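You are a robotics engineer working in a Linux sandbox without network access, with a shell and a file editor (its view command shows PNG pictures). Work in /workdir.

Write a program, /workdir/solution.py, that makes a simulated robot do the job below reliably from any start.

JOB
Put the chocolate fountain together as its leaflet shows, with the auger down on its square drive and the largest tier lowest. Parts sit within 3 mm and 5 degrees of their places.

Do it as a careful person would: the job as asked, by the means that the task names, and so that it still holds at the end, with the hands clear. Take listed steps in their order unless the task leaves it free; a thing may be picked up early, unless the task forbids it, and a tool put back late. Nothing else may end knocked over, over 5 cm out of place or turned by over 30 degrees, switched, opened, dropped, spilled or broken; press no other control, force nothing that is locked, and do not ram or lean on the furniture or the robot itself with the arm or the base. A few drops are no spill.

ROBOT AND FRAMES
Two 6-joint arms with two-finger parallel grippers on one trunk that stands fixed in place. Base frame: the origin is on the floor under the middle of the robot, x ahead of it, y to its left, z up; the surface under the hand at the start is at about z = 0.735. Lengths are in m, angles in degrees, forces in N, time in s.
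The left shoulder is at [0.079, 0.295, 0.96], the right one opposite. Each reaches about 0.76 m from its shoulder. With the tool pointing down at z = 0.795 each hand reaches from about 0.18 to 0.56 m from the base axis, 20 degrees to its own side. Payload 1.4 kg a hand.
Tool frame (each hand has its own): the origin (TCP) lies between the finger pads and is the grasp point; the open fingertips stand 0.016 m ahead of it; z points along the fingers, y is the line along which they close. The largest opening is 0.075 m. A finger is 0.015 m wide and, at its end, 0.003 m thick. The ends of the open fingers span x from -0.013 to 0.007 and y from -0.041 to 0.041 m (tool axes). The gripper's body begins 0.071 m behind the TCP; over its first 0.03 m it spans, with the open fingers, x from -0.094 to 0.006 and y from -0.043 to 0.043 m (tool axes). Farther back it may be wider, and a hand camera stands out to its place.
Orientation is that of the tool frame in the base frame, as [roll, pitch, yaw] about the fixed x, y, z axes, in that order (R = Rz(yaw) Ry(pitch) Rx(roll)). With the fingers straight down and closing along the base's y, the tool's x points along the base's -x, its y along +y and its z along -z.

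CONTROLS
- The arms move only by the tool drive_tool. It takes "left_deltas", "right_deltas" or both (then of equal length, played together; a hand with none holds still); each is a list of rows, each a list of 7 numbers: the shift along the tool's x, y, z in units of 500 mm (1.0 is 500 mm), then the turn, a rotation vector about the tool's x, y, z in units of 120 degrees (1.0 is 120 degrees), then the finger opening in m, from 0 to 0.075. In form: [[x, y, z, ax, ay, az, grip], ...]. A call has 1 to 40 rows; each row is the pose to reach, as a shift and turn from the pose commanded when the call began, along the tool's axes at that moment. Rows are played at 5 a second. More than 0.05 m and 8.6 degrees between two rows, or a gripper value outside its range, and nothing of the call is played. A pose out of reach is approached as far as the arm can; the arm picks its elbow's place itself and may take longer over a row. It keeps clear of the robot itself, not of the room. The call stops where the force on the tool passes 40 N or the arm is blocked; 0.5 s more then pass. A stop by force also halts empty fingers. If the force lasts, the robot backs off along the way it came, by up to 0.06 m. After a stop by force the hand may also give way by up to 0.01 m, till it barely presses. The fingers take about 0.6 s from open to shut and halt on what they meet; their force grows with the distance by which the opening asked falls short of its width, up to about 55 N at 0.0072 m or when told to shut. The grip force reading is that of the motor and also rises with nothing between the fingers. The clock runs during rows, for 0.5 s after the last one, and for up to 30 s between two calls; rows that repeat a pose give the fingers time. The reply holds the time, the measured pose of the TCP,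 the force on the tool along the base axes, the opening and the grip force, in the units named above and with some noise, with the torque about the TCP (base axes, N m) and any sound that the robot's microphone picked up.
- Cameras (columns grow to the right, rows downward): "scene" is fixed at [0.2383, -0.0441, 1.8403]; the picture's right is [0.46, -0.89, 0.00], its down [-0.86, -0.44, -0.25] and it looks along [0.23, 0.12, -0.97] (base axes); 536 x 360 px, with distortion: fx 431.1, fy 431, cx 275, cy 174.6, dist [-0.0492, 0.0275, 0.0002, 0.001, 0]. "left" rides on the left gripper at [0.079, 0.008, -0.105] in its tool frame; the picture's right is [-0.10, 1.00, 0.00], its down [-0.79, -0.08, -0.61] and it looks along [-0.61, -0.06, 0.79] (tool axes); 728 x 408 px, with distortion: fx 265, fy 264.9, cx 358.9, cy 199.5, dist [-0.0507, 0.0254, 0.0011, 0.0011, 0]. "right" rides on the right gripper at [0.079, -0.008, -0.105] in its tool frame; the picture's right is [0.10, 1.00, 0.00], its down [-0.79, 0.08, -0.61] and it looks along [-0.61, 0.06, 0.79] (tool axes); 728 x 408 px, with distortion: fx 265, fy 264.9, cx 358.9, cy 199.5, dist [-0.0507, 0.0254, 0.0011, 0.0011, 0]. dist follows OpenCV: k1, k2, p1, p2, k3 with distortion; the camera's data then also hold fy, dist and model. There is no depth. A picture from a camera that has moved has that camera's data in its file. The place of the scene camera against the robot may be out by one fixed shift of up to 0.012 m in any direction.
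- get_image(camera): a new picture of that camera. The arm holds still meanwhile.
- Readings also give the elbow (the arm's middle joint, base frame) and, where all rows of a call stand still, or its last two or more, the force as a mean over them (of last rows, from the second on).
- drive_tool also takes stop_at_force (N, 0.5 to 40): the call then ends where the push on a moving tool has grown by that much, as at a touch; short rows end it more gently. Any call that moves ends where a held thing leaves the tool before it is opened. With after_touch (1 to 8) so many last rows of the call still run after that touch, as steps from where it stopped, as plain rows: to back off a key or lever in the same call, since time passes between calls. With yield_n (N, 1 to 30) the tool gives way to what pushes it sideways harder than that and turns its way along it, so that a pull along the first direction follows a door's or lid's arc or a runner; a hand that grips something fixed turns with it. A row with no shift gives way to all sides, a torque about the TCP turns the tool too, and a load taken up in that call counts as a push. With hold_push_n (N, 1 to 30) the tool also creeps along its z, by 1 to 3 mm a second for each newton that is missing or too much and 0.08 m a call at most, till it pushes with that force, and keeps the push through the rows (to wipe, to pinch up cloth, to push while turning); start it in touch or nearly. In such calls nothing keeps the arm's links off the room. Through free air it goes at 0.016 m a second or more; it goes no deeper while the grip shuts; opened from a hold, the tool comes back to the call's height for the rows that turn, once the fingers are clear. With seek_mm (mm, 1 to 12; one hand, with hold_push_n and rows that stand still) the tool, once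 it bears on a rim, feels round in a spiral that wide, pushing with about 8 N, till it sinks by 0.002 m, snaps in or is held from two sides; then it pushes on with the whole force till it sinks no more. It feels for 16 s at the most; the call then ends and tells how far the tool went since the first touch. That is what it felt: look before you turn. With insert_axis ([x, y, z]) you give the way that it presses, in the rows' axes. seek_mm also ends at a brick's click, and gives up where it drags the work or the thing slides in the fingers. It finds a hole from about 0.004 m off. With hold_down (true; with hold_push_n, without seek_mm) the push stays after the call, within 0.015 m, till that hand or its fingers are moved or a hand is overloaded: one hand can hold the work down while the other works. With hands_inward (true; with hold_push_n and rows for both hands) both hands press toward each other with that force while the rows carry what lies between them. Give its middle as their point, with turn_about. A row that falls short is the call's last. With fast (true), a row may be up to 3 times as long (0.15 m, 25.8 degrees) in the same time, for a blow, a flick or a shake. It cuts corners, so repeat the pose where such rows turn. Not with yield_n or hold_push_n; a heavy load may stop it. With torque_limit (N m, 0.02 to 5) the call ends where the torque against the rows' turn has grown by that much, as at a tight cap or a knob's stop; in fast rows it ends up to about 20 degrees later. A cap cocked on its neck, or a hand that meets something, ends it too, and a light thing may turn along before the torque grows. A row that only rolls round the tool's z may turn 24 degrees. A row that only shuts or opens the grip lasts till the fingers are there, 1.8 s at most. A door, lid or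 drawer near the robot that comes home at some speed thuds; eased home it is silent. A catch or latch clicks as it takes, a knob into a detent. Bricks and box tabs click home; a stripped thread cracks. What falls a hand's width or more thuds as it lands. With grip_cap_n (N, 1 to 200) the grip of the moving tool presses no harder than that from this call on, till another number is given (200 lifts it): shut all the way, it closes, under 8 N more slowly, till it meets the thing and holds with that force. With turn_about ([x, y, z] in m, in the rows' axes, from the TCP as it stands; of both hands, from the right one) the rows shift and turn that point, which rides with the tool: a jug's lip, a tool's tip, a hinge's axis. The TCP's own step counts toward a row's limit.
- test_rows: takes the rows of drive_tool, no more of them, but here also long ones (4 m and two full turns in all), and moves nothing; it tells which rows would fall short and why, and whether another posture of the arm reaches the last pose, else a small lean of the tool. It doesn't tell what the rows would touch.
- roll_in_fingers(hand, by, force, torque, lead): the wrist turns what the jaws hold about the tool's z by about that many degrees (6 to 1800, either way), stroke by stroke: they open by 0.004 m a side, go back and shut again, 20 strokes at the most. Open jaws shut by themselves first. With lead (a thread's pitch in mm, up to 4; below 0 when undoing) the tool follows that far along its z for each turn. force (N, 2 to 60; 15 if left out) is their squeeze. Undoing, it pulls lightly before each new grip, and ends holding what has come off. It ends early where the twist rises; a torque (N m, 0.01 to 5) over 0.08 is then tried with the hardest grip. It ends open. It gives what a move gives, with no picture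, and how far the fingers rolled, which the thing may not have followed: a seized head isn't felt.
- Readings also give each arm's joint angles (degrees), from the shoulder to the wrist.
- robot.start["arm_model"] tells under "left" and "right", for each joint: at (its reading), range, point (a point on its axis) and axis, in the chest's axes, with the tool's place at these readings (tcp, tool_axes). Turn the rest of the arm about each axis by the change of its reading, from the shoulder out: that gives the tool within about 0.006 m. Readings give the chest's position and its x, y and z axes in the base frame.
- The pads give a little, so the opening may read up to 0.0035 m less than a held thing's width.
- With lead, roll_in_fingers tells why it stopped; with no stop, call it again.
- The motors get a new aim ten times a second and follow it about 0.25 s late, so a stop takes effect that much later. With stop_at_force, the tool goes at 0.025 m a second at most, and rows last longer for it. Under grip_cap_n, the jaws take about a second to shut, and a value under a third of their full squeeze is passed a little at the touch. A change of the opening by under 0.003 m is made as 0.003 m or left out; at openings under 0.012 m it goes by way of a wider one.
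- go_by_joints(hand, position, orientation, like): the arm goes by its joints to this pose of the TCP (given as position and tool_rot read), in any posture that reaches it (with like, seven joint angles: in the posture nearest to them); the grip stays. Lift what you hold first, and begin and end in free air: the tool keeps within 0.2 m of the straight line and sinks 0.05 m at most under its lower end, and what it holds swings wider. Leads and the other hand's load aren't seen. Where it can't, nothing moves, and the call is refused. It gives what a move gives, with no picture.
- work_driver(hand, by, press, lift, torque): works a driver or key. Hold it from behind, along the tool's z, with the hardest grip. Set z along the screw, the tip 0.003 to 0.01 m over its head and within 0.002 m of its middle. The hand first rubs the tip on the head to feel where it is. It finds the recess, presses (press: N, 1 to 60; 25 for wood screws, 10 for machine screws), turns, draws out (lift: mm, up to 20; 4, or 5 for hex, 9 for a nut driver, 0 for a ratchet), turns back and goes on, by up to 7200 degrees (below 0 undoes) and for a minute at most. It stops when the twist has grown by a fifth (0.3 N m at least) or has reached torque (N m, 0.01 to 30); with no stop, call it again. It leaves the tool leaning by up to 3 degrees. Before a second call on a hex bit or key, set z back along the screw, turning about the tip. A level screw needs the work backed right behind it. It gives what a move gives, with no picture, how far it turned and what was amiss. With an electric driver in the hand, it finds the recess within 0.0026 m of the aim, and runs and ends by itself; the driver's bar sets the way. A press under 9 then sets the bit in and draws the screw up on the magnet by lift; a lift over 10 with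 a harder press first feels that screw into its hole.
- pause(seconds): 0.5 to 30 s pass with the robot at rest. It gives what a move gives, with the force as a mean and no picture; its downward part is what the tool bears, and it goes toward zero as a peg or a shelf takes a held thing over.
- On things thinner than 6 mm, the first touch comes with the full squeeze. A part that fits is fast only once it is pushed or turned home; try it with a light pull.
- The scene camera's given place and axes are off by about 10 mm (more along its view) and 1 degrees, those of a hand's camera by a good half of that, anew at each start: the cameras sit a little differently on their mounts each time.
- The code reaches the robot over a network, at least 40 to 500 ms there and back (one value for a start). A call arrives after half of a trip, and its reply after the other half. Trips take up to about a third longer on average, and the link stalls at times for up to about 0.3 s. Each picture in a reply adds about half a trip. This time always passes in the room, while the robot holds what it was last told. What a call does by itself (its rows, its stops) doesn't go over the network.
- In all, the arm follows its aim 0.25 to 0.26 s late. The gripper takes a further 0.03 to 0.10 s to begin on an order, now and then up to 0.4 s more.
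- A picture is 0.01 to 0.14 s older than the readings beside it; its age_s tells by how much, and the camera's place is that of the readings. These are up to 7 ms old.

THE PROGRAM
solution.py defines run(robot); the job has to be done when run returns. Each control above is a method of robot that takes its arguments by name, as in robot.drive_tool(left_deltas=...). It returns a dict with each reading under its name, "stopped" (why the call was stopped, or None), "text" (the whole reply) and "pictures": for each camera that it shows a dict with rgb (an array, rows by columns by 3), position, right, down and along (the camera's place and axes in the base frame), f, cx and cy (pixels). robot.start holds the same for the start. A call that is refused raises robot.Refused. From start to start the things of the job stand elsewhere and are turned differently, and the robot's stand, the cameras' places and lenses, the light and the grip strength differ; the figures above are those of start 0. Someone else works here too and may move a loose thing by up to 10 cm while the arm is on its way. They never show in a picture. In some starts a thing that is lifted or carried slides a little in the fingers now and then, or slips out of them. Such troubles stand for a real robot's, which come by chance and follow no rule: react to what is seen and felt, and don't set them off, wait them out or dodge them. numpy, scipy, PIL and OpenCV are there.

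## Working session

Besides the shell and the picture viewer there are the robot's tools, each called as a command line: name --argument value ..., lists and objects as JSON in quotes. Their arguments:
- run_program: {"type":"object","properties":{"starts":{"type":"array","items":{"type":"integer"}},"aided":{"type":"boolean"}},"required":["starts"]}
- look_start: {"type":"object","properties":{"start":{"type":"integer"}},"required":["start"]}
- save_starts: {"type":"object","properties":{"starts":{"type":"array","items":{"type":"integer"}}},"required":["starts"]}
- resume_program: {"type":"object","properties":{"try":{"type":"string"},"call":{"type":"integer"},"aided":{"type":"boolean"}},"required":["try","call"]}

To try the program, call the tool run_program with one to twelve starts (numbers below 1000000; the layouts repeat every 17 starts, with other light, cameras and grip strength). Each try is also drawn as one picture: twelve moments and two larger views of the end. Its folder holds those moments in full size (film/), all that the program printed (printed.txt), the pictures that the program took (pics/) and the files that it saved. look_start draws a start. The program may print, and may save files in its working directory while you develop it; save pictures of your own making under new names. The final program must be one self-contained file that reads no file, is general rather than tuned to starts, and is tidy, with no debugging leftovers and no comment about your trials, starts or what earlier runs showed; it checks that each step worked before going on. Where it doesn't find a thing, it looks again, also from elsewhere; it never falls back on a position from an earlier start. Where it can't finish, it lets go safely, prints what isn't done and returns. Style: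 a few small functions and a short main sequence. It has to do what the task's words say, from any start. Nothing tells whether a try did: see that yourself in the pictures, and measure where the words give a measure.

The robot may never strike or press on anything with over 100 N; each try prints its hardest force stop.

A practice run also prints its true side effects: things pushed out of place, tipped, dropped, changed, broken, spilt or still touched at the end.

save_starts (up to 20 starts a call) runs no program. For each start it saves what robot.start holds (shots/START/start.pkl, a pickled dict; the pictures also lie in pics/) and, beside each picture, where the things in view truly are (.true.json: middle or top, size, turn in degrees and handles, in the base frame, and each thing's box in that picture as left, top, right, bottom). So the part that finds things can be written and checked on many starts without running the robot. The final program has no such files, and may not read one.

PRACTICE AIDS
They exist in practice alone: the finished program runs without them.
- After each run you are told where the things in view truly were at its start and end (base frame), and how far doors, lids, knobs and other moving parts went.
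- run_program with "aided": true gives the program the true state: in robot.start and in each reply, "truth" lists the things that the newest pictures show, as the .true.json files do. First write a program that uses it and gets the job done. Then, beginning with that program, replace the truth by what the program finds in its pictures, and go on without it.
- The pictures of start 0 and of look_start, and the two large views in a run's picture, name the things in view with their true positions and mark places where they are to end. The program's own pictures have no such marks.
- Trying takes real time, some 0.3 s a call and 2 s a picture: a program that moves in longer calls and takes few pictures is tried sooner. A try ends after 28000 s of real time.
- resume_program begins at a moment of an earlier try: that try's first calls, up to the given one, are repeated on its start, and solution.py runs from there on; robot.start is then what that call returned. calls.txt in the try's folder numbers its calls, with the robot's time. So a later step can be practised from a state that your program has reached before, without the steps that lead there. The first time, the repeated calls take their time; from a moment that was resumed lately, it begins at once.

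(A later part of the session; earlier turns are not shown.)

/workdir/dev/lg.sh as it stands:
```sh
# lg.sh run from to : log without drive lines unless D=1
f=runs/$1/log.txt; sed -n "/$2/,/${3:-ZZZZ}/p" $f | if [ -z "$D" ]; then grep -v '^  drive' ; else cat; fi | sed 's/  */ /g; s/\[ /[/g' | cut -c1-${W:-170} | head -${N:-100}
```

run_program --starts '[219,1000,1006,1098,1019,1097,1048,1021,1029,1011,1037,1104]' --aided true

```text
start 219: the program ran to its end; ended at 805 s after 391 calls; force stops 0; side effects: none; picture: runs/042_start219/film.png
truly, at the start (base frame, m): fountain base middle [0.485, -0.025, 0.787], turned -90.0 degrees; tower tube middle [0.46, 0.093, 0.777], turned -46.0 degrees; basin middle [0.552, 0.301, 0.763], turned -93.0 degrees; tower tube middle [0.288, 0.035, 0.777], turned 69.0 degrees; auger middle [0.515, 0.1, 0.833], turned -90.0 degrees; medium tier middle [0.333, -0.248, 0.763], turned 127.0 degrees; large tier middle [0.563, -0.34, 0.763], turned 91.0 degrees; tower tube middle [0.296, 0.182, 0.777], turned -126.0 degrees; crown middle [0.49, -0.177, 0.759], turned -79.0 degrees; small tier middle [0.352, -0.081, 0.763], turned -92.0 degrees; fountain board middle [0.425, -0.025, 0.753], turned -90.0 degrees
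truly, at the end (base frame, m): fountain base middle [0.485, -0.025, 0.787], turned -90.0 degrees; tower tube middle [0.486, -0.024, 0.949], turned -35.0 degrees; basin middle [0.485, -0.025, 0.813], turned -165.0 degrees; auger middle [0.485, -0.025, 0.895], turned -90.0 degrees; medium tier middle [0.486, -0.024, 0.903], turned 78.0 degrees; large tier middle [0.486, -0.024, 0.853], turned 82.0 degrees; tower tube middle [0.485, -0.024, 0.899], turned -79.0 degrees; crown middle [0.487, -0.024, 0.981], turned -66.0 degrees; small tier middle [0.486, -0.024, 0.953], turned -97.0 degrees
The fountain is complete.

start 1000: the program ran to its end; ended at 827 s after 431 calls; force stops 0; side effects: none; picture: runs/042_start1000/film.png
truly, at the start (base frame, m): fountain base middle [0.384, 0.014, 0.787], turned -90.0 degrees; tower tube middle [0.251, 0.391, 0.777], turned 165.0 degrees; basin middle [0.443, 0.342, 0.763], turned -177.0 degrees; tower tube middle [0.263, 0.012, 0.777], turned -116.0 degrees; auger middle [0.414, 0.139, 0.833], turned -90.0 degrees; medium tier middle [0.234, -0.161, 0.763], turned -27.0 degrees; large tier middle [0.476, -0.281, 0.763], turned -94.0 degrees; tower tube middle [0.202, 0.132, 0.777], turned 65.0 degrees; crown middle [0.418, -0.126, 0.759], turned -90.0 degrees; small tier middle [0.26, -0.356, 0.763], turned 124.0 degrees; fountain board middle [0.324, 0.015, 0.753], turned -90.0 degrees; fountain leaflet middle [0.644, 0.065, 0.868], turned -90.0 degrees
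truly, at the end (base frame, m): fountain base middle [0.384, 0.014, 0.787], turned -90.0 degrees; tower tube middle [0.384, 0.015, 0.949], turned 10.0 degrees; basin middle [0.384, 0.015, 0.813], turned 112.0 degrees; auger middle [0.384, 0.014, 0.895], turned -90.0 degrees; medium tier middle [0.384, 0.015, 0.903], turned -85.0 degrees; large tier middle [0.385, 0.015, 0.853], turned -98.0 degrees; tower tube middle [0.384, 0.015, 0.899], turned -5.0 degrees; crown middle [0.383, 0.015, 0.981], turned -79.0 degrees; small tier middle [0.384, 0.015, 0.953], turned -100.0 degrees
medium tier: it slipped out of the fingers
The fountain is complete.

start 1006: the program ran to its end; ended at 960 s after 434 calls; force stops 0; side effects: none; picture: runs/042_start1006/film.png
truly, at the start (base frame, m): fountain base middle [0.385, 0.025, 0.787], turned -90.0 degrees; tower tube middle [0.428, 0.211, 0.777], turned -169.0 degrees; basin middle [0.435, 0.369, 0.763], turned 135.0 degrees; tower tube middle [0.261, 0.471, 0.755], turned -12.0 degrees; auger middle [0.415, 0.15, 0.833], turned -90.0 degrees; medium tier middle [0.275, -0.145, 0.763], turned -90.0 degrees; large tier middle [0.435, -0.274, 0.763], turned 89.0 degrees; tower tube middle [0.347, 0.144, 0.777], turned 56.0 degrees; crown middle [0.255, 0.032, 0.759], turned -128.0 degrees; small tier middle [0.253, -0.295, 0.763], turned -54.0 degrees; fountain board middle [0.325, 0.025, 0.753], turned -90.0 degrees; fountain leaflet middle [0.641, -0.033, 0.868], turned -83.0 degrees
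truly, at the end (base frame, m): fountain base middle [0.385, 0.025, 0.787], turned -90.0 degrees; tower tube middle [0.384, 0.025, 0.949], turned 175.0 degrees; basin middle [0.384, 0.025, 0.813], turned 65.0 degrees; tower tube middle [0.384, 0.025, 0.899], turned -128.0 degrees; medium tier middle [0.384, 0.026, 0.903], turned -132.0 degrees; large tier middle [0.385, 0.025, 0.853], turned 106.0 degrees; crown middle [0.385, 0.025, 0.981], turned -53.0 degrees; small tier middle [0.384, 0.024, 0.953], turned -10.0 degrees
The fountain is complete.

start 1098: the program ran to its end; ended at 843 s after 402 calls; force stops 0; side effects: none; picture: runs/042_start1098/film.png
truly, at the start (base frame, m): fountain base middle [0.483, -0.025, 0.787], turned -89.0 degrees; tower tube middle [0.272, 0.401, 0.756], turned -172.0 degrees; basin middle [0.435, 0.295, 0.763], turned 74.0 degrees; tower tube middle [0.338, 0.081, 0.777], turned -89.0 degrees; auger middle [0.512, 0.1, 0.833], turned -89.0 degrees; medium tier middle [0.375, -0.196, 0.763], turned -89.0 degrees; large tier middle [0.502, -0.362, 0.763], turned 128.0 degrees; tower tube middle [0.438, 0.101, 0.777], turned -149.0 degrees; crown middle [0.296, -0.002, 0.759], turned -74.0 degrees; small tier middle [0.536, -0.17, 0.763], turned 141.0 degrees; fountain board middle [0.423, -0.026, 0.753], turned -89.0 degrees
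truly, at the end (base frame, m): fountain base middle [0.483, -0.025, 0.787], turned -89.0 degrees; basin middle [0.483, -0.025, 0.813], turned 14.0 degrees; tower tube middle [0.483, -0.025, 0.899], turned -133.0 degrees; auger middle [0.483, -0.025, 0.895], turned -89.0 degrees; medium tier middle [0.484, -0.025, 0.903], turned -85.0 degrees; large tier middle [0.483, -0.025, 0.853], turned 132.0 degrees; tower tube middle [0.484, -0.024, 0.949], turned -152.0 degrees; crown middle [0.484, -0.024, 0.981], turned -125.0 degrees; small tier middle [0.484, -0.024, 0.953], turned 148.0 degrees
The fountain is complete.

start 1019: the program ran to its end; ended at 1108 s after 533 calls; force stops 0; side effects: none; picture: runs/042_start1019/film.png
truly, at the start (base frame, m): fountain base middle [0.491, -0.133, 0.787], turned -178.0 degrees; tower tube middle [0.205, 0.318, 0.756], turned 176.0 degrees; basin middle [0.527, 0.224, 0.763], turned -38.0 degrees; tower tube middle [0.355, -0.191, 0.777], turned 18.0 degrees; auger middle [0.515, 0.0, 0.833], turned -90.0 degrees; medium tier middle [0.347, -0.324, 0.763], turned -155.0 degrees; large tier middle [0.517, -0.382, 0.763], turned 102.0 degrees; tower tube middle [0.468, 0.023, 0.777], turned 174.0 degrees; crown middle [0.52, -0.265, 0.759], turned -90.0 degrees; small tier middle [0.365, -0.52, 0.76], turned 120.0 degrees; fountain board middle [0.425, -0.125, 0.753], turned -90.0 degrees; fountain leaflet middle [0.726, -0.146, 0.868], turned -87.0 degrees
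truly, at the end (base frame, m): fountain base middle [0.491, -0.133, 0.787], turned -178.0 degrees; tower tube middle [0.491, -0.132, 0.949], turned -45.0 degrees; basin middle [0.491, -0.132, 0.813], turned -88.0 degrees; auger middle [0.491, -0.133, 0.895], turned -88.0 degrees; medium tier middle [0.491, -0.132, 0.903], turned -62.0 degrees; large tier middle [0.491, -0.132, 0.853], turned 73.0 degrees; tower tube middle [0.491, -0.132, 0.899], turned 174.0 degrees; crown middle [0.491, -0.132, 0.981], turned -111.0 degrees; small tier middle [0.492, -0.132, 0.953], turned -167.0 degrees
lower tube: it slipped out of the fingers
lower tube: it slipped out of the fingers
The fountain is complete.

start 1097: the program ran to its end; ended at 788 s after 397 calls; force stops 0; side effects: none; picture: runs/042_start1097/film.png
truly, at the start (base frame, m): fountain base middle [0.381, -0.086, 0.787], turned -90.0 degrees; tower tube middle [0.232, 0.277, 0.777], turned -124.0 degrees; basin middle [0.425, 0.276, 0.763], turned -116.0 degrees; tower tube middle [0.197, 0.092, 0.777], turned -146.0 degrees; auger middle [0.412, 0.039, 0.833], turned -90.0 degrees; medium tier middle [0.27, -0.255, 0.763], turned -90.0 degrees; large tier middle [0.4, -0.361, 0.763], turned -90.0 degrees; tower tube middle [0.234, 0.02, 0.777], turned 146.0 degrees; crown middle [0.44, -0.208, 0.759], turned -84.0 degrees; small tier middle [0.272, -0.4, 0.763], turned -99.0 degrees; fountain board middle [0.321, -0.085, 0.753], turned -90.0 degrees; fountain leaflet middle [0.636, -0.107, 0.868], turned -84.0 degrees
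truly, at the end (base frame, m): fountain base middle [0.381, -0.086, 0.787], turned -90.0 degrees; tower tube middle [0.382, -0.086, 0.949], turned 174.0 degrees; basin middle [0.382, -0.086, 0.813], turned -173.0 degrees; tower tube middle [0.382, -0.086, 0.899], turned 89.0 degrees; medium tier middle [0.382, -0.086, 0.903], turned -134.0 degrees; large tier middle [0.382, -0.086, 0.853], turned -107.0 degrees; crown middle [0.382, -0.085, 0.981], turned -116.0 degrees; small tier middle [0.381, -0.086, 0.953], turned 39.0 degrees
The fountain is complete.

start 1048: the program ran to its end; ended at 1006 s after 434 calls; force stops 0; side effects: none; picture: runs/042_start1048/film.png
truly, at the start (base frame, m): fountain base middle [0.435, 0.025, 0.787], turned -90.0 degrees; tower tube middle [0.365, 0.244, 0.777], turned -118.0 degrees; basin middle [0.415, 0.415, 0.761], turned -5.0 degrees; tower tube middle [0.281, 0.098, 0.777], turned 112.0 degrees; auger middle [0.465, 0.15, 0.833], turned -90.0 degrees; medium tier middle [0.476, -0.279, 0.763], turned 103.0 degrees; large tier middle [0.328, -0.333, 0.763], turned 169.0 degrees; tower tube middle [0.289, 0.279, 0.777], turned 84.0 degrees; crown middle [0.411, -0.119, 0.759], turned 14.0 degrees; small tier middle [0.265, -0.033, 0.763], turned -164.0 degrees; fountain board middle [0.375, 0.025, 0.753], turned -90.0 degrees; fountain leaflet middle [0.673, 0.019, 0.868], turned -92.0 degrees
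truly, at the end (base frame, m): fountain base middle [0.435, 0.025, 0.787], turned -90.0 degrees; tower tube middle [0.435, 0.026, 0.949], turned -127.0 degrees; basin middle [0.435, 0.026, 0.813], turned -84.0 degrees; auger middle [0.435, 0.025, 0.895], turned -90.0 degrees; medium tier middle [0.434, 0.026, 0.903], turned 151.0 degrees; large tier middle [0.435, 0.026, 0.853], turned 154.0 degrees; tower tube middle [0.435, 0.026, 0.899], turned 104.0 degrees; crown middle [0.435, 0.026, 0.981], turned 30.0 degrees; small tier middle [0.435, 0.026, 0.953], turned 129.0 degrees
small tier: it is no longer where it was
The fountain is complete.

start 1021: the program ran to its end; ended at 763 s after 407 calls; force stops 0; side effects: none; picture: runs/042_start1021/film.png
truly, at the start (base frame, m): fountain base middle [0.433, 0.007, 0.787], turned -89.0 degrees; tower tube middle [0.257, 0.284, 0.777], turned 150.0 degrees; basin middle [0.433, 0.378, 0.763], turned -82.0 degrees; tower tube middle [0.296, 0.148, 0.777], turned 5.0 degrees; auger middle [0.462, 0.132, 0.833], turned -89.0 degrees; medium tier middle [0.307, -0.147, 0.763], turned -21.0 degrees; large tier middle [0.535, -0.308, 0.763], turned 70.0 degrees; tower tube middle [0.45, 0.239, 0.777], turned 173.0 degrees; crown middle [0.437, -0.134, 0.759], turned 166.0 degrees; small tier middle [0.391, -0.29, 0.763], turned -104.0 degrees; fountain board middle [0.373, 0.006, 0.753], turned -89.0 degrees; fountain leaflet middle [0.699, 0.061, 0.868], turned -102.0 degrees
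truly, at the end (base frame, m): fountain base middle [0.433, 0.007, 0.787], turned -89.0 degrees; tower tube middle [0.433, 0.007, 0.899], turned -178.0 degrees; basin middle [0.433, 0.007, 0.813], turned -163.0 degrees; medium tier middle [0.433, 0.007, 0.903], turned -76.0 degrees; large tier middle [0.433, 0.008, 0.853], turned 84.0 degrees; tower tube middle [0.433, 0.007, 0.949], turned 138.0 degrees; crown middle [0.434, 0.007, 0.981], turned 169.0 degrees; small tier middle [0.434, 0.007, 0.953], turned -61.0 degrees
The fountain is complete.

start 1029: the program ran to its end; ended at 1428 s after 659 calls; force stops 0; side effects: none; picture: runs/042_start1029/film.png
truly, at the start (base frame, m): fountain base middle [0.381, -0.086, 0.787], turned -90.0 degrees; tower tube middle [0.232, 0.277, 0.777], turned -124.0 degrees; basin middle [0.425, 0.276, 0.763], turned -116.0 degrees; tower tube middle [0.197, 0.092, 0.777], turned -146.0 degrees; auger middle [0.412, 0.039, 0.833], turned -90.0 degrees; medium tier middle [0.27, -0.255, 0.763], turned -90.0 degrees; large tier middle [0.4, -0.361, 0.763], turned -90.0 degrees; tower tube middle [0.234, 0.02, 0.777], turned 146.0 degrees; crown middle [0.44, -0.208, 0.759], turned -84.0 degrees; small tier middle [0.272, -0.4, 0.763], turned -99.0 degrees; fountain board middle [0.321, -0.085, 0.753], turned -90.0 degrees; fountain leaflet middle [0.636, -0.107, 0.868], turned -84.0 degrees
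truly, at the end (base frame, m): fountain base middle [0.381, -0.086, 0.787], turned -90.0 degrees; tower tube middle [0.381, -0.086, 0.949], turned 172.0 degrees; basin middle [0.381, -0.086, 0.813], turned -176.0 degrees; tower tube middle [0.381, -0.086, 0.899], turned 97.0 degrees; medium tier middle [0.381, -0.086, 0.903], turned -124.0 degrees; large tier middle [0.381, -0.085, 0.853], turned -111.0 degrees; crown middle [0.381, -0.085, 0.981], turned -109.0 degrees; small tier middle [0.382, -0.086, 0.953], turned 35.0 degrees
auger: the fingers missed it
auger: the fingers missed it
auger: the fingers missed it
auger: the fingers missed it
auger: the fingers missed it
auger: the fingers missed it
auger: the arm was stopped on its way
The fountain is complete.

start 1011: the program ran to its end; ended at 761 s after 396 calls; force stops 0; side effects: none; picture: runs/042_start1011/film.png
truly, at the start (base frame, m): fountain base middle [0.535, 0.025, 0.787], turned -90.0 degrees; tower tube middle [0.367, 0.263, 0.777], turned -46.0 degrees; basin middle [0.533, 0.352, 0.763], turned -88.0 degrees; tower tube middle [0.457, 0.184, 0.777], turned -72.0 degrees; auger middle [0.565, 0.15, 0.833], turned -90.0 degrees; medium tier middle [0.393, -0.093, 0.763], turned -88.0 degrees; large tier middle [0.618, -0.305, 0.763], turned -169.0 degrees; tower tube middle [0.373, 0.348, 0.777], turned 178.0 degrees; crown middle [0.518, -0.108, 0.759], turned -166.0 degrees; small tier middle [0.434, -0.303, 0.763], turned -14.0 degrees; fountain board middle [0.475, 0.025, 0.753], turned -90.0 degrees
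truly, at the end (base frame, m): fountain base middle [0.535, 0.025, 0.787], turned -90.0 degrees; tower tube middle [0.535, 0.025, 0.899], turned -5.0 degrees; basin middle [0.535, 0.026, 0.813], turned -168.0 degrees; tower tube middle [0.535, 0.026, 0.949], turned -70.0 degrees; auger middle [0.535, 0.025, 0.895], turned -89.0 degrees; medium tier middle [0.535, 0.025, 0.903], turned -57.0 degrees; large tier middle [0.535, 0.026, 0.853], turned -110.0 degrees; crown middle [0.535, 0.026, 0.981], turned -157.0 degrees; small tier middle [0.535, 0.026, 0.953], turned 25.0 degrees
The fountain is complete.

start 1037: the program ran to its end; ended at 735 s after 397 calls; force stops 0; side effects: none; picture: runs/042_start1037/film.png
truly, at the start (base frame, m): fountain base middle [0.53, 0.081, 0.787], turned -91.0 degrees; tower tube middle [0.489, 0.283, 0.777], turned -163.0 degrees; basin middle [0.571, 0.432, 0.763], turned 11.0 degrees; tower tube middle [0.564, 0.289, 0.777], turned 94.0 degrees; auger middle [0.562, 0.205, 0.833], turned -91.0 degrees; medium tier middle [0.363, 0.029, 0.763], turned 93.0 degrees; large tier middle [0.563, -0.281, 0.763], turned 157.0 degrees; tower tube middle [0.416, 0.204, 0.777], turned -156.0 degrees; crown middle [0.399, -0.199, 0.759], turned -15.0 degrees; small tier middle [0.374, -0.295, 0.763], turned 19.0 degrees; fountain board middle [0.47, 0.082, 0.753], turned -91.0 degrees
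truly, at the end (base frame, m): fountain base middle [0.53, 0.081, 0.787], turned -91.0 degrees; tower tube middle [0.53, 0.081, 0.899], turned 173.0 degrees; basin middle [0.53, 0.081, 0.813], turned -69.0 degrees; medium tier middle [0.53, 0.081, 0.903], turned 133.0 degrees; large tier middle [0.53, 0.083, 0.853], turned -179.0 degrees; tower tube middle [0.53, 0.081, 0.949], turned -158.0 degrees; crown middle [0.53, 0.081, 0.981], turned 36.0 degrees; small tier middle [0.53, 0.081, 0.953], turned 9.0 degrees
The fountain is complete.

start 1104: the program ran to its end; ended at 892 s after 454 calls; force stops 0; side effects: none; picture: runs/042_start1104/film.png
truly, at the start (base frame, m): fountain base middle [0.491, -0.133, 0.787], turned -178.0 degrees; tower tube middle [0.205, 0.318, 0.756], turned 176.0 degrees; basin middle [0.527, 0.224, 0.763], turned -38.0 degrees; tower tube middle [0.355, -0.191, 0.777], turned 18.0 degrees; auger middle [0.515, 0.0, 0.833], turned -90.0 degrees; medium tier middle [0.347, -0.324, 0.763], turned -155.0 degrees; large tier middle [0.517, -0.382, 0.763], turned 102.0 degrees; tower tube middle [0.468, 0.023, 0.777], turned 174.0 degrees; crown middle [0.52, -0.265, 0.759], turned -90.0 degrees; small tier middle [0.365, -0.52, 0.76], turned 120.0 degrees; fountain board middle [0.425, -0.125, 0.753], turned -90.0 degrees
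truly, at the end (base frame, m): fountain base middle [0.491, -0.133, 0.787], turned -178.0 degrees; tower tube middle [0.492, -0.132, 0.949], turned -100.0 degrees; basin middle [0.492, -0.132, 0.813], turned -88.0 degrees; auger middle [0.491, -0.133, 0.895], turned -88.0 degrees; medium tier middle [0.493, -0.132, 0.903], turned -65.0 degrees; large tier middle [0.491, -0.133, 0.853], turned 62.0 degrees; tower tube middle [0.492, -0.132, 0.899], turned 179.0 degrees; crown middle [0.492, -0.132, 0.981], turned -107.0 degrees; small tier middle [0.492, -0.132, 0.953], turned -170.0 degrees
The fountain is complete.
```

```bash
cd /workdir; cmp <(cat src/[1-9]*.py) bak/final036.py && echo same; sed -n '/MEASURE_DRIVE/,/PICK lower/p' runs/042_start1029/log.txt | grep -E "PICK|PRINT|TRUTH aug|= plan|= survey|= set_down|STOP" | sed "s/np.float64//g; s/  */ /g; s/\[ /[/g; s/= survey.*\(('auger[^)]*)\|'auger MISSING\).*/= survey \1/; s/'q'.*'cost/cost/" | cut -c1-150 | head -60
```

```text
same
PICK auger c62 rt356
 = plan ('right', 'tilts', [30, 30], cost 1.4', '')
PRINT auger: the fingers missed it
 = survey ('auger', [0.404, 0.043, 0.833], 0)
PICK auger c99 rt507
 = plan ('right', 'tilts', [30, 30], cost 1.4', '')
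PRINT auger: the fingers missed it
 = survey ('auger', [0.404, 0.043, 0.833], 0)
PICK auger c135 rt632
 = plan ('right', 'tilts', [30, 30], cost 1.4', '')
PRINT auger: the fingers missed it
 = survey ('auger', [0.404, 0.043, 0.833], 0)
PICK auger c171 rt739
 = plan ('right', 'tilts', [30, 30], cost 1.4', '')
 TRUTH auger (0.411, 0.039, 0.833) 0 -93.0
PRINT auger: the fingers missed it
 = survey ('auger', [0.404, 0.043, 0.833], 0)
PICK auger c207 rt844
 = plan ('right', 'tilts', [30, 30], cost 1.4', '')
PRINT auger: the fingers missed it
 = survey ('auger', [0.404, 0.043, 0.833], 0)
PICK auger c243 rt947
 = plan ('right', 'tilts', [30, 30], cost 1.4', '')
PRINT auger: the fingers missed it
 = survey ('auger', [0.405, 0.042, 0.833], 0)
PICK auger c279 rt1061
 = plan ('right', 'tilts', [30, 30], cost 1.4', '')
PRINT auger: the arm was stopped on its way
PICK auger c280 rt1072
 = plan ('right', 'tilts', [30, 30], cost 1.4', '')
 = plan ('right', 'tilts', [30, 29], cost 0.7', '')
 TRUTH auger (0.381, -0.086, 0.895) 0 -91.0
 = set_down auger@[0.4 -0.7 0.1] t[-0.3 -0.2] y-0
PICK lower tube c312 rt1162
```

```bash
cd /workdir && D=1 N=16 W=200 bash dev/lg.sh 042_start1029 "PICK auger c62" "PRINT"; echo ...; D=1 N=24 W=260 bash dev/lg.sh 042_start1029 "PICK auger c279" "CARRY"
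```

```text
PICK auger c62 rt356
PLAN auger c62 rt358
 = plan ('right', 'tilts', [30, 30], 'q', [array([44., 32., 81., 38., 86., -5.]), array([32., 8., 99., 45., 80., -16.])], 'cost 1.4', '')
 drive l t156/366 [302 439 1060] e [1.8 -1.2 -0.1] L [0. 0. 0.] F [2 0 2] g74.9/0 
 drive r t160/372 [417 22 979] e [15.9 -16.5 1.9] L [0. 0. 0.] F [-1 -1 0] g32.7/0 
 look 24 r c65 auge:43 uppe:85 mat:94 d [-0.1 0.4 -0.1]
 drive r t163/377 [418 21 929] e [17.1 -17.3 -0. ] L [0. 0. 0.] F [-1 -2 -1] g32.7/0 
 drive r t166/384 [417 22 929] e [16.7 -16.9 -0.2] L [0. 0. 0.] F [0 -1 -1] g32.7/0 
 drive r t168/389 [419 22 930] e [18.3 -16.9 0.3] L [0. 0. 0.] F [0 0 0] g32.7/0 
 drive r t170/394 [418 21 928] e [17.6 -18.1 -1.8] L [0. 0. 0.] F [0 0 0] g32.7/0 
 look 25 r c70 auge:41 uppe:87 mat:92 d [-0.5 0.5 -0.4]
 drive r t174/404 [419 20 919] e [18.4 -18.2 1.4] L [0. 0. 0.] F [0 1 1] g32.7/0 
 drive r t176/411 [419 20 918] e [18. -18.5 0.8] L [0. 0. 0.] F [-1 -2 -1] g32.7/0 
 drive r t178/418 [419 20 917] e [18.5 -18.6 -0.3] L [0. 0. 0.] F [-3 -2 -1] g32.7/0 
 drive r t181/426 [419 21 918] e [18.2 -17.6 0.7] L [0. 0. 0.] F [0 -1 -1] g32.7/0 
 drive r t182/429 [420 20 919] e L [0. 0. 0.] F [0 0 0] g0.0/43 
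...
PICK auger c279 rt1061
PLAN auger c279 rt1065
 = plan ('right', 'tilts', [30, 30], 'q', [array([44., 32., 82., 38., 86., -5.]), array([32., 8., 99., 45., 80., -16.])], 'cost 1.4', '')
 drive r t639/1072 [456 -1 978] e [55.5 -39. 0.8] L [0. 0. 0.] F [0 0 0] g33.1/0 
PRINT auger: the arm was stopped on its way
PICK auger c280 rt1072
PLAN auger c280 rt1075
 = plan ('right', 'tilts', [30, 30], 'q', [array([44., 32., 82., 38., 86., -5.]), array([32., 8., 99., 45., 80., -16.])], 'cost 1.4', '')
 drive r t644/1078 [402 40 976] e [1.2 2.4 -1.6] L [0. 0. 0.] F [1 2 1] g33.1/0 
 look 96 r c282 auge:44 uppe:88 mat:94 d [-0.8 0.5 -0.3]
 drive r t647/1082 [400 40 931] e [-0.7 1.4 1.8] L [0. 0. 0.] F [0 0 -1] g33.1/0 
 look 97 r c284 auge:52 uppe:86 mat:93 d [0.7 -0.2 0.2]
 drive r t650/1085 [402 41 919] e [1.4 2.3 1.8] L [0. 0. 0.] F [2 3 1] g33.1/0 
 drive r t652/1087 [400 41 916] e [-0.8 2.1 -2. ] L [-0.5 -0.9 -0.5] F [-1 -1 -1] g33.1/0 
 drive r t655/1089 [399 39 915] e [-1.4 1. -2.4] L [-0.2 -1.7 0.1] F [0 0 -1] g33.1/0 
 drive r t657/1091 [400 40 917] e [-0.7 1.2 -0.1] L [0.4 -2.1 0.8] F [-1 -2 0] g33.1/0 
 drive r t658/1093 [401 39 917] e L [0.4 -2.1 0.8] F [0 0 1] g8.4/56 
 look 98 r c290 auge:50 uppe:90 mat:93 d [-0.9 0.2 -0.6] auger@[28.8 125.5 -62. ] t[-0.3 -0.6] y-0 dh[0.7 1.5 0.6 0.7 -0.4]
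 drive r t661/1099 [400 40 975] e [-0.4 0.3 -2. ] L [0.4 -2.1 0.8] F [0 0 0] g8.4/56 T[410 40 891]/0/-92 
 look 99 r c292 auge:47 uppe:87 mat:91 d [-0.1 0.2 0.1] auger@[28.5 126.6 -3.7] t[-0.4 -0.9] y0 dh[0. -0.2 0.2 0. -0.1]
CARRY right c292 rt1101
```

```bash
cd /workdir && cat src/5_motion.py && grep "drive r" runs/042_start1029/log.txt | head -60
```

```text
# ---------------------------------------------------------------- moving

# What each arm's controller keeps out of, going by its own readings.
KEEP_OUT = box((-200, 165), (-465, 465), (788, 880))
FURNITURE = [box((-900, 900), (-1500, 1500), (-200, -12)), box((-167, 167), (-382, 382), (-200, 0))]
LEAFLET = Convex((x, y, z) for x, z in ((183, -12), (340, 255), (520, 255), (520, -12)) for y in (-320, 320))
SHAKE = np.outer([0.6, -0.6, 0.5, -0.5, 0.4, -0.3, 0.2, 0], [0.4, 0.4, 0.4, 1, 1, 1]) * DEG


class Trouble(Exception):
    """A step didn't work out."""


class Obstacles:
    """What an arm has to keep clear of: the furniture, some things, and the other arm in some postures."""

    def __init__(self, world, arm, things=None, other_at=None):
        mat, other = world.mat.at(), world.other(arm)
        self.arm, self.solids = arm, [(inv(mat), solid) for solid in [LEAFLET, *FURNITURE]]
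        self.solids += [(arm.root.local @ inv(arm.root.at()), KEEP_OUT), (inv(world.trunk), SHELF)]
        clouds = [apply(T, shape.cloud) for T, shape in things or world.things(arm.held)]
        if not world.auger.known:
            clouds.append(apply(world.holder(), AUGER.cloud))
        for q in [other.joints()] if other_at is None else other_at:
            clouds += [apply(T, body.cloud) for T, body in other.bodies(q, OPEN)]
        self.cloud = np.vstack(clouds)

    def clearance(self, q, gap, load=None):
        """The least distance of the arm, and of a load given as (pose in the hand, shape), from all this."""
        bodies = self.arm.bodies(q, gap)
        if load:
            bodies.append((self.arm.tool(q) @ load[0], load[1].hull))
        own = np.vstack([apply(T, body.corners) for T, body in bodies])
        return min([body.distance(inv(T), self.cloud) for T, body in bodies]
                   + [solid.distance(back, own) for back, solid in self.solids])


def in_steps(arm, corners, shift, turn):
    """Joint angles on straight lines between the corners, at most a shift and a turn of the tool apart."""
    path = []
    for a, b in zip(corners, corners[1:]):
        probes = [arm.tool(q) for q in np.linspace(a, b, 7)]
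        moves = 6 * np.array([offset(*pair) for pair in zip(probes, probes[1:])])
        count = max(norm(moves[:, :3], axis=1).max() / shift, norm(moves[:, 3:], axis=1).max() / turn)
        path += list(np.linspace(a, b, int(count) + 2)[1:])
    return path


def drive(world, arm, corners, pace=0.035):
    """Leads an arm through true joint angles, and checks that it got through and kept its load."""
    aims = [q - arm.droop(q) for q in corners] or [arm.aim]
    aims = in_steps(arm, [arm.aim, *aims], pace, min(7.5, 220 * pace) * DEG)
    for first in range(0, len(aims), 40):
        start, *poses = [arm.chain(q, arm.root.local)[6] for q in [arm.aim, *aims[first:first + 40]]]
        rows, gap = [[*offset(start, T) / np.repeat([0.5, 120 * DEG], 3), arm.grip] for T in poses], arm.gap
        world.read(world.robot.drive_tool(**{arm.side + "_deltas": np.array(rows).tolist()}))
        arm.aim = aims[first:first + 40][-1]
        stopped = world.reply["stopped"] or abs(arm.aim - arm.q).max() > 10 * DEG
        for halted in world.arms if stopped else []:
            halted.aim, halted.lead = halted.q, np.zeros(3)
        if arm.held and arm.gap < 0.85 * gap:
            lost, arm.held = arm.held, None
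            lost.known = False
            set_grip(world, arm, opening(lost.shape))
            raise Trouble("it slipped out of the fingers")
        if stopped:
            raise Trouble("the arm was stopped on its way")
    if arm.held:
        arm.held.loosen(0.1, 0.1, 0.2)


def reach(arm, T):
    q = arm.solve(T)
    if q is None:
        raise Trouble("a pose is out of reach")
    return q


def slide(world, arm, T, shake=0.0):
    """Moves the tool along a straight line; a fading shake near the end frees the joints from friction."""
    start = arm.tool(arm.aim + arm.droop(arm.aim))
    way = offset(start, pose(arm.lead) @ T)
    shares = np.linspace(0, 1, max(int(norm(way[:3]) / 0.01) + 2, len(SHAKE)))[1:]
    line = np.array([reach(arm, nudged(start, share * way)) for share in [*shares, 1]])
    line[-len(SHAKE):] += shake * SHAKE
    drive(world, arm, line)


def settle(world, arm, T, within, point=np.zeros(3)):
    """Brings a point of the tool within some mm, by axis, of its place at T. Learns how far the command must lead."""
    for _ in range(4):
        near = norm(offset(arm.at(), T)[:3]) < 0.02
        slide(world, arm, T, shake=1.0)
        miss = apply(T, point) - apply(arm.at(), point)
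        if norm(miss / within) < MM:
            break
        arm.lead = np.clip(arm.lead + 0.4 * near * miss * min(within) / within, -8 * MM, 8 * MM)


def back_off(world, arm):
    """Draws an empty hand back along the straight line that leaves it most room."""
    start, obstacles, options = arm.at(), Obstacles(world, arm), []
    for rise, far in product((0.1, 0.6, 1.5, 100), (0.04, 0.08)):
        way = unit(rise * UP - unit(start[:3, 2] * (1, 1, 0)))
        line = [arm.solve(pose(way * d) @ start) for d in np.linspace(0.01, far, 5)]
        if all(q is not None for q in line):
            options.append((sum(1 / max(obstacles.clearance(q, arm.gap), MM) for q in line), tuple(way * far)))
    if options and obstacles.clearance(arm.joints(), arm.gap) < 0.03:
        slide(world, arm, pose(min(options)[1]) @ start)


def travel(world, arm, T):
    """Takes the tool to a pose by a way that is clear of everything."""
    ends, obstacles = [arm.joints(), reach(arm, T)], Obstacles(world, arm)
    load = arm.held and (inv(arm.at()) @ arm.held.at(), arm.held.shape)
    gap = arm.gap if arm.held else max(arm.gap, arm.grip)
    rooms = [obstacles.clearance(q, gap, load) - 2 * MM for q in ends]

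    def clear(q):
        need = min(0.03, *(room + 0.03 * norm(q - end) for room, end in zip(rooms, ends)))
        return obstacles.clearance(q, gap, load) > need

    for attempt in range(600):
        scale = min(1, attempt / 60)
        shifts = [scale * (RANDOM.normal(size=3) * 0.07 * scale + UP * RANDOM.uniform(0, 0.3)) for _ in ends]
        turns = RANDOM.normal(size=(2, 3)) * 0.3 * scale ** 2
        vias = [arm.solve(pose(shift) @ arm.tool(q) @ pose(turn=turn)) for shift, turn, q in zip(shifts, turns, ends)]
        corners = [q for q in vias if q is not None] + ends[1:]
        if all(map(clear, RANDOM.permutation(in_steps(arm, ends[:1] + corners, 0.02, 5 * DEG)))):
            arm.lead = np.zeros(3)
            return drive(world, arm, corners, 0.028 if arm.held else 0.04)
    raise Trouble("no clear way was found")


def set_grip(world, arm, gap):
    arm.grip = gap
    drive(world, arm, [])


def park(world, arm):
    T = hand_pose((0.30, 0.44 * arm.sign, 1.06), 0, 20 * DEG)
    if norm(offset(arm.at(), T)[:3]) > 0.03:
        travel(world, arm, T)


def hand_pose(point, heading, tilt):
    """The tool at a point, its fingers swung from straight down by tilt toward a heading."""
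    return pose(point, UP * heading) @ pose(turn=(0, np.pi - tilt, 0))


def viewpoint(world, arm, points, apart=(), other_at=None, steep=0.6, but=None, distances=(0.2, 0.25, 0.31)):
    """The best tool pose, and its merit, from which to see some points, unlike the given ways of looking."""
    target, obstacles, other = points.mean(0), Obstacles(world, arm, other_at=other_at), world.other(arm)
    blockers = world.things(but) + [b for q in (other_at or [])[:1] for b in other.bodies(q, 0.04)]
    headings, tilts, options = range(-180, 180, 15), range(-15, 61, 15), []
    for heading, tilt, far, aside in product(headings, tilts, distances, (-0.5, 0, 0.5)):
        T = hand_pose(target, heading * DEG, tilt * DEG)
        way = unit(np.array([-0.36, aside, 1]))
        T = T @ pose(-far * way - arm.camera.local[:3, 3])
        way = T[:3, :3] @ way
        merit = (-3 * far - abs(way[2] + steep) - 0.2 * abs(aside)
                 - sum((unit(way[:2]) @ unit(a[:2])) ** 2 for a in apart))
        options.append((merit, T))
    for merit, T in sorted(options, key=lambda option: -option[0]):
        q = arm.solve(T)
        if (q is not None and arm.room(q) > 5 * DEG and obstacles.clearance(q, OPEN) > 0.035
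                and unhidden((T @ arm.camera.local)[:3, 3], points, blockers).mean() > 0.6):
            return merit, T
    return -np.inf, None


  drive r t2/3 [ 299 -440 1058] e [-0.9  0.  -1.8] L [0. 0. 0.] F [ 2 -1  0] g74.9/0   
  drive r t26/34 [ 341 -390 1003] e [ 1.2 -0.2  2.5] L [0. 0. 0.] F [0 0 1] g74.9/0   
  drive r t29/39 [ 380 -121 1001] e [ 0.4 -0.8  1.3] L [0. 0. 0.] F [0 0 0] g74.9/0   
  drive r t33/45 [ 430 -268 1001] e [0.1 2.  1.2] L [0. 0. 0.] F [ 1 -1  1] g74.9/0   
  drive r t36/50 [ 342 -279 1009] e [ 1.8  0.6 -0.7] L [0. 0. 0.] F [ 2 -1  0] g74.9/0   
  drive r t40/55 [ 225 -219 1011] e [0.5 0.9 0.9] L [0. 0. 0.] F [0 0 1] g74.9/0   
  drive r t71/185 [ 298 -439 1059] e [-1.7  0.9 -1.2] L [0. 0. 0.] F [ 0  0 -1] g74.9/0   
  drive r t95/237 [ 244 -176  935] e [ 12.3 -11.2  10.9] L [0. 0. 0.] F [1 0 0] g74.9/0  T[381 -82 850]/1  NOTE right hand out of reach, approached as far as the arm can: row 10 (row 10: the arm would meet the robot's body; short by 0.019 m and 3.0 degrees)
  drive r t142/349 [ 304 -450 1077] e [ 4.4 -9.7 16.8] L [0. 0. 0.] F [-2  2 -2] g74.9/0   
  drive r t160/372 [417  22 979] e [ 15.9 -16.5   1.9] L [0. 0. 0.] F [-1 -1  0] g32.7/0   
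  drive r t163/377 [418  21 929] e [ 17.1 -17.3  -0. ] L [0. 0. 0.] F [-1 -2 -1] g32.7/0   
  drive r t166/384 [417  22 929] e [ 16.7 -16.9  -0.2] L [0. 0. 0.] F [ 0 -1 -1] g32.7/0   
  drive r t168/389 [419  22 930] e [ 18.3 -16.9   0.3] L [0. 0. 0.] F [0 0 0] g32.7/0   
  drive r t170/394 [418  21 928] e [ 17.6 -18.1  -1.8] L [0. 0. 0.] F [0 0 0] g32.7/0   
  drive r t174/404 [419  20 919] e [ 18.4 -18.2   1.4] L [0. 0. 0.] F [0 1 1] g32.7/0   
  drive r t176/411 [419  20 918] e [ 18.  -18.5   0.8] L [0. 0. 0.] F [-1 -2 -1] g32.7/0   
  drive r t178/418 [419  20 917] e [ 18.5 -18.6  -0.3] L [0. 0. 0.] F [-3 -2 -1] g32.7/0   
  drive r t181/426 [419  21 918] e [ 18.2 -17.6   0.7] L [0. 0. 0.] F [ 0 -1 -1] g32.7/0   
  drive r t182/429 [420  20 919] e  L [0. 0. 0.] F [0 0 0] g0.0/43   
  drive r t183/432 [420  20 919] e  L [0. 0. 0.] F [ 1  0 -1] g31.9/0   
  drive r t186/435 [407 -27 983] e [ 17.1 -14.7  -2.3] L [0. 0. 0.] F [0 0 0] g31.9/0   
  drive r t190/439 [ 306 -450 1077] e [  6.1 -10.5  16.7] L [0. 0. 0.] F [0 0 1] g31.9/0   
  drive r t214/478 [ 254 -407 1027] e [ 4.9 -9.2 16.8] L [0. 0. 0.] F [-1 -1  0] g74.9/0   
  drive r t218/484 [ 382  -90 1029] e [ 15.6 -14.9   6.5] L [0. 0. 0.] F [-2 -1 -2] g74.9/0   
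  drive r t222/490 [ 394 -271  988] e [ 10.1 -15.    9.3] L [0. 0. 0.] F [ 2 -1  1] g74.9/0   
  drive r t225/495 [ 329 -214 1021] e [ 13.1 -13.3   8.7] L [0. 0. 0.] F [1 0 0] g74.9/0   
  drive r t229/501 [ 175 -159  981] e [14.2 -6.  11.1] L [0. 0. 0.] F [ 1  0 -1] g74.9/0   
  drive r t239/519 [417  21 979] e [ 16.1 -18.1   1.9] L [0. 0. 0.] F [1 0 0] g32.7/0   
  drive r t242/526 [419  21 931] e [ 17.9 -17.9   1.2] L [0. 0. 0.] F [-2 -1  0] g32.7/0   
  drive r t245/534 [420  20 929] e [ 18.9 -18.7  -0.4] L [0. 0. 0.] F [-2 -2  0] g32.7/0   
  drive r t247/540 [418  21 929] e [ 17.5 -17.6  -0.4] L [0. 0. 0.] F [-1 -1  0] g32.7/0   
  drive r t249/546 [419  20 929] e [ 17.9 -18.1  -0.9] L [0. 0. 0.] F [-1 -1  0] g32.7/0   
  drive r t252/554 [418  20 918] e [ 17.2 -18.3   0.7] L [0. 0. 0.] F [-1  0  0] g32.7/0   
  drive r t255/561 [419  21 919] e [ 18.  -18.    1.4] L [0. 0. 0.] F [2 1 1] g32.7/0   
  drive r t257/565 [419  21 918] e [ 18.  -18.    0.6] L [0. 0. 0.] F [ 0 -1 -1] g32.7/0   
  drive r t260/572 [419  20 919] e [ 18.7 -18.2   1.1] L [0. 0. 0.] F [-1 -1  0] g32.7/0   
  drive r t261/574 [420  21 919] e  L [0. 0. 0.] F [ 0 -1  0] g0.0/43   
  drive r t262/576 [420  21 919] e  L [0. 0. 0.] F [ 0 -1  0] g31.9/0   
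  drive r t265/580 [408 -28 983] e [ 17.9 -15.6  -2. ] L [0. 0. 0.] F [0 0 0] g31.9/0   
  drive r t269/583 [ 305 -450 1077] e [  5.3 -10.1  17. ] L [0. 0. 0.] F [1 0 1] g31.9/0   
  drive r t295/609 [ 322 -382  995] e [  4.7 -13.2  13.7] L [0. 0. 0.] F [0 0 0] g74.9/0   
  drive r t298/613 [ 410 -181 1028] e [ 11.7 -18.    8.1] L [0. 0. 0.] F [-1  0  0] g74.9/0   
  drive r t301/616 [ 482 -286  995] e [  7.1 -17.7   9.4] L [0. 0. 0.] F [2 0 1] g74.9/0   
  drive r t305/620 [ 323 -374  998] e [  6.2 -12.7  13.9] L [0. 0. 0.] F [ 2 -1  1] g74.9/0   
  drive r t309/624 [ 212 -203 1026] e [13.  -6.6 11.8] L [0. 0. 0.] F [ 1  0 -1] g74.9/0   
  drive r t321/642 [419  19 979] e [ 18.2 -19.5   1.1] L [0. 0. 0.] F [1 1 0] g32.3/0   
  drive r t324/646 [420  21 932] e [ 18.9 -17.9   2.6] L [0. 0. 0.] F [2 2 1] g32.3/0   
  drive r t326/648 [419  20 928] e [ 17.9 -18.4  -1.1] L [0. 0. 0.] F [-3 -2 -2] g32.3/0   
  drive r t329/650 [419  20 929] e [ 18.2 -18.7  -0.6] L [0. 0. 0.] F [-1 -2  1] g32.3/0   
  drive r t331/652 [418  21 930] e [ 17.4 -17.7   0.3] L [0. 0. 0.] F [0 0 0] g32.3/0   
  drive r t334/658 [419  21 919] e [ 18.2 -17.8   1.7] L [0. 0. 0.] F [1 0 0] g32.3/0   
  drive r t337/664 [417  21 918] e [ 16.5 -17.9   0. ] L [0. 0. 0.] F [-2 -2 -1] g32.3/0   
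  drive r t339/670 [419  20 917] e [ 17.8 -18.2  -0.5] L [0. 0. 0.] F [ 1 -1 -1] g32.3/0   
  drive r t341/676 [419  20 916] e [ 17.8 -18.5  -1.4] L [0. 0. 0.] F [ 0 -1  0] g32.3/0   
  drive r t342/679 [418  20 916] e  L [0. 0. 0.] F [ 1 -1  0] g0.0/39   
  drive r t344/682 [419  20 917] e  L [0. 0. 0.] F [-1  1 -1] g31.9/0   
  drive r t347/686 [390 -44 960] e [ 17.5 -14.1   2.5] L [0. 0. 0.] F [ 1  0 -1] g31.9/0   
  drive r t350/689 [ 305 -451 1075] e [  5.4 -11.1  15.5] L [0. 0. 0.] F [0 0 1] g31.9/0   
  drive r t374/714 [ 360 -456  997] e [  2.3 -14.6  18.5] L [0. 0. 0.] F [0 1 0] g74.9/0   
  drive r t378/718 [ 294 -102  982] e [ 16.1 -12.    6.7] L [0. 0. 0.] F [1 1 1] g74.9/0   
```

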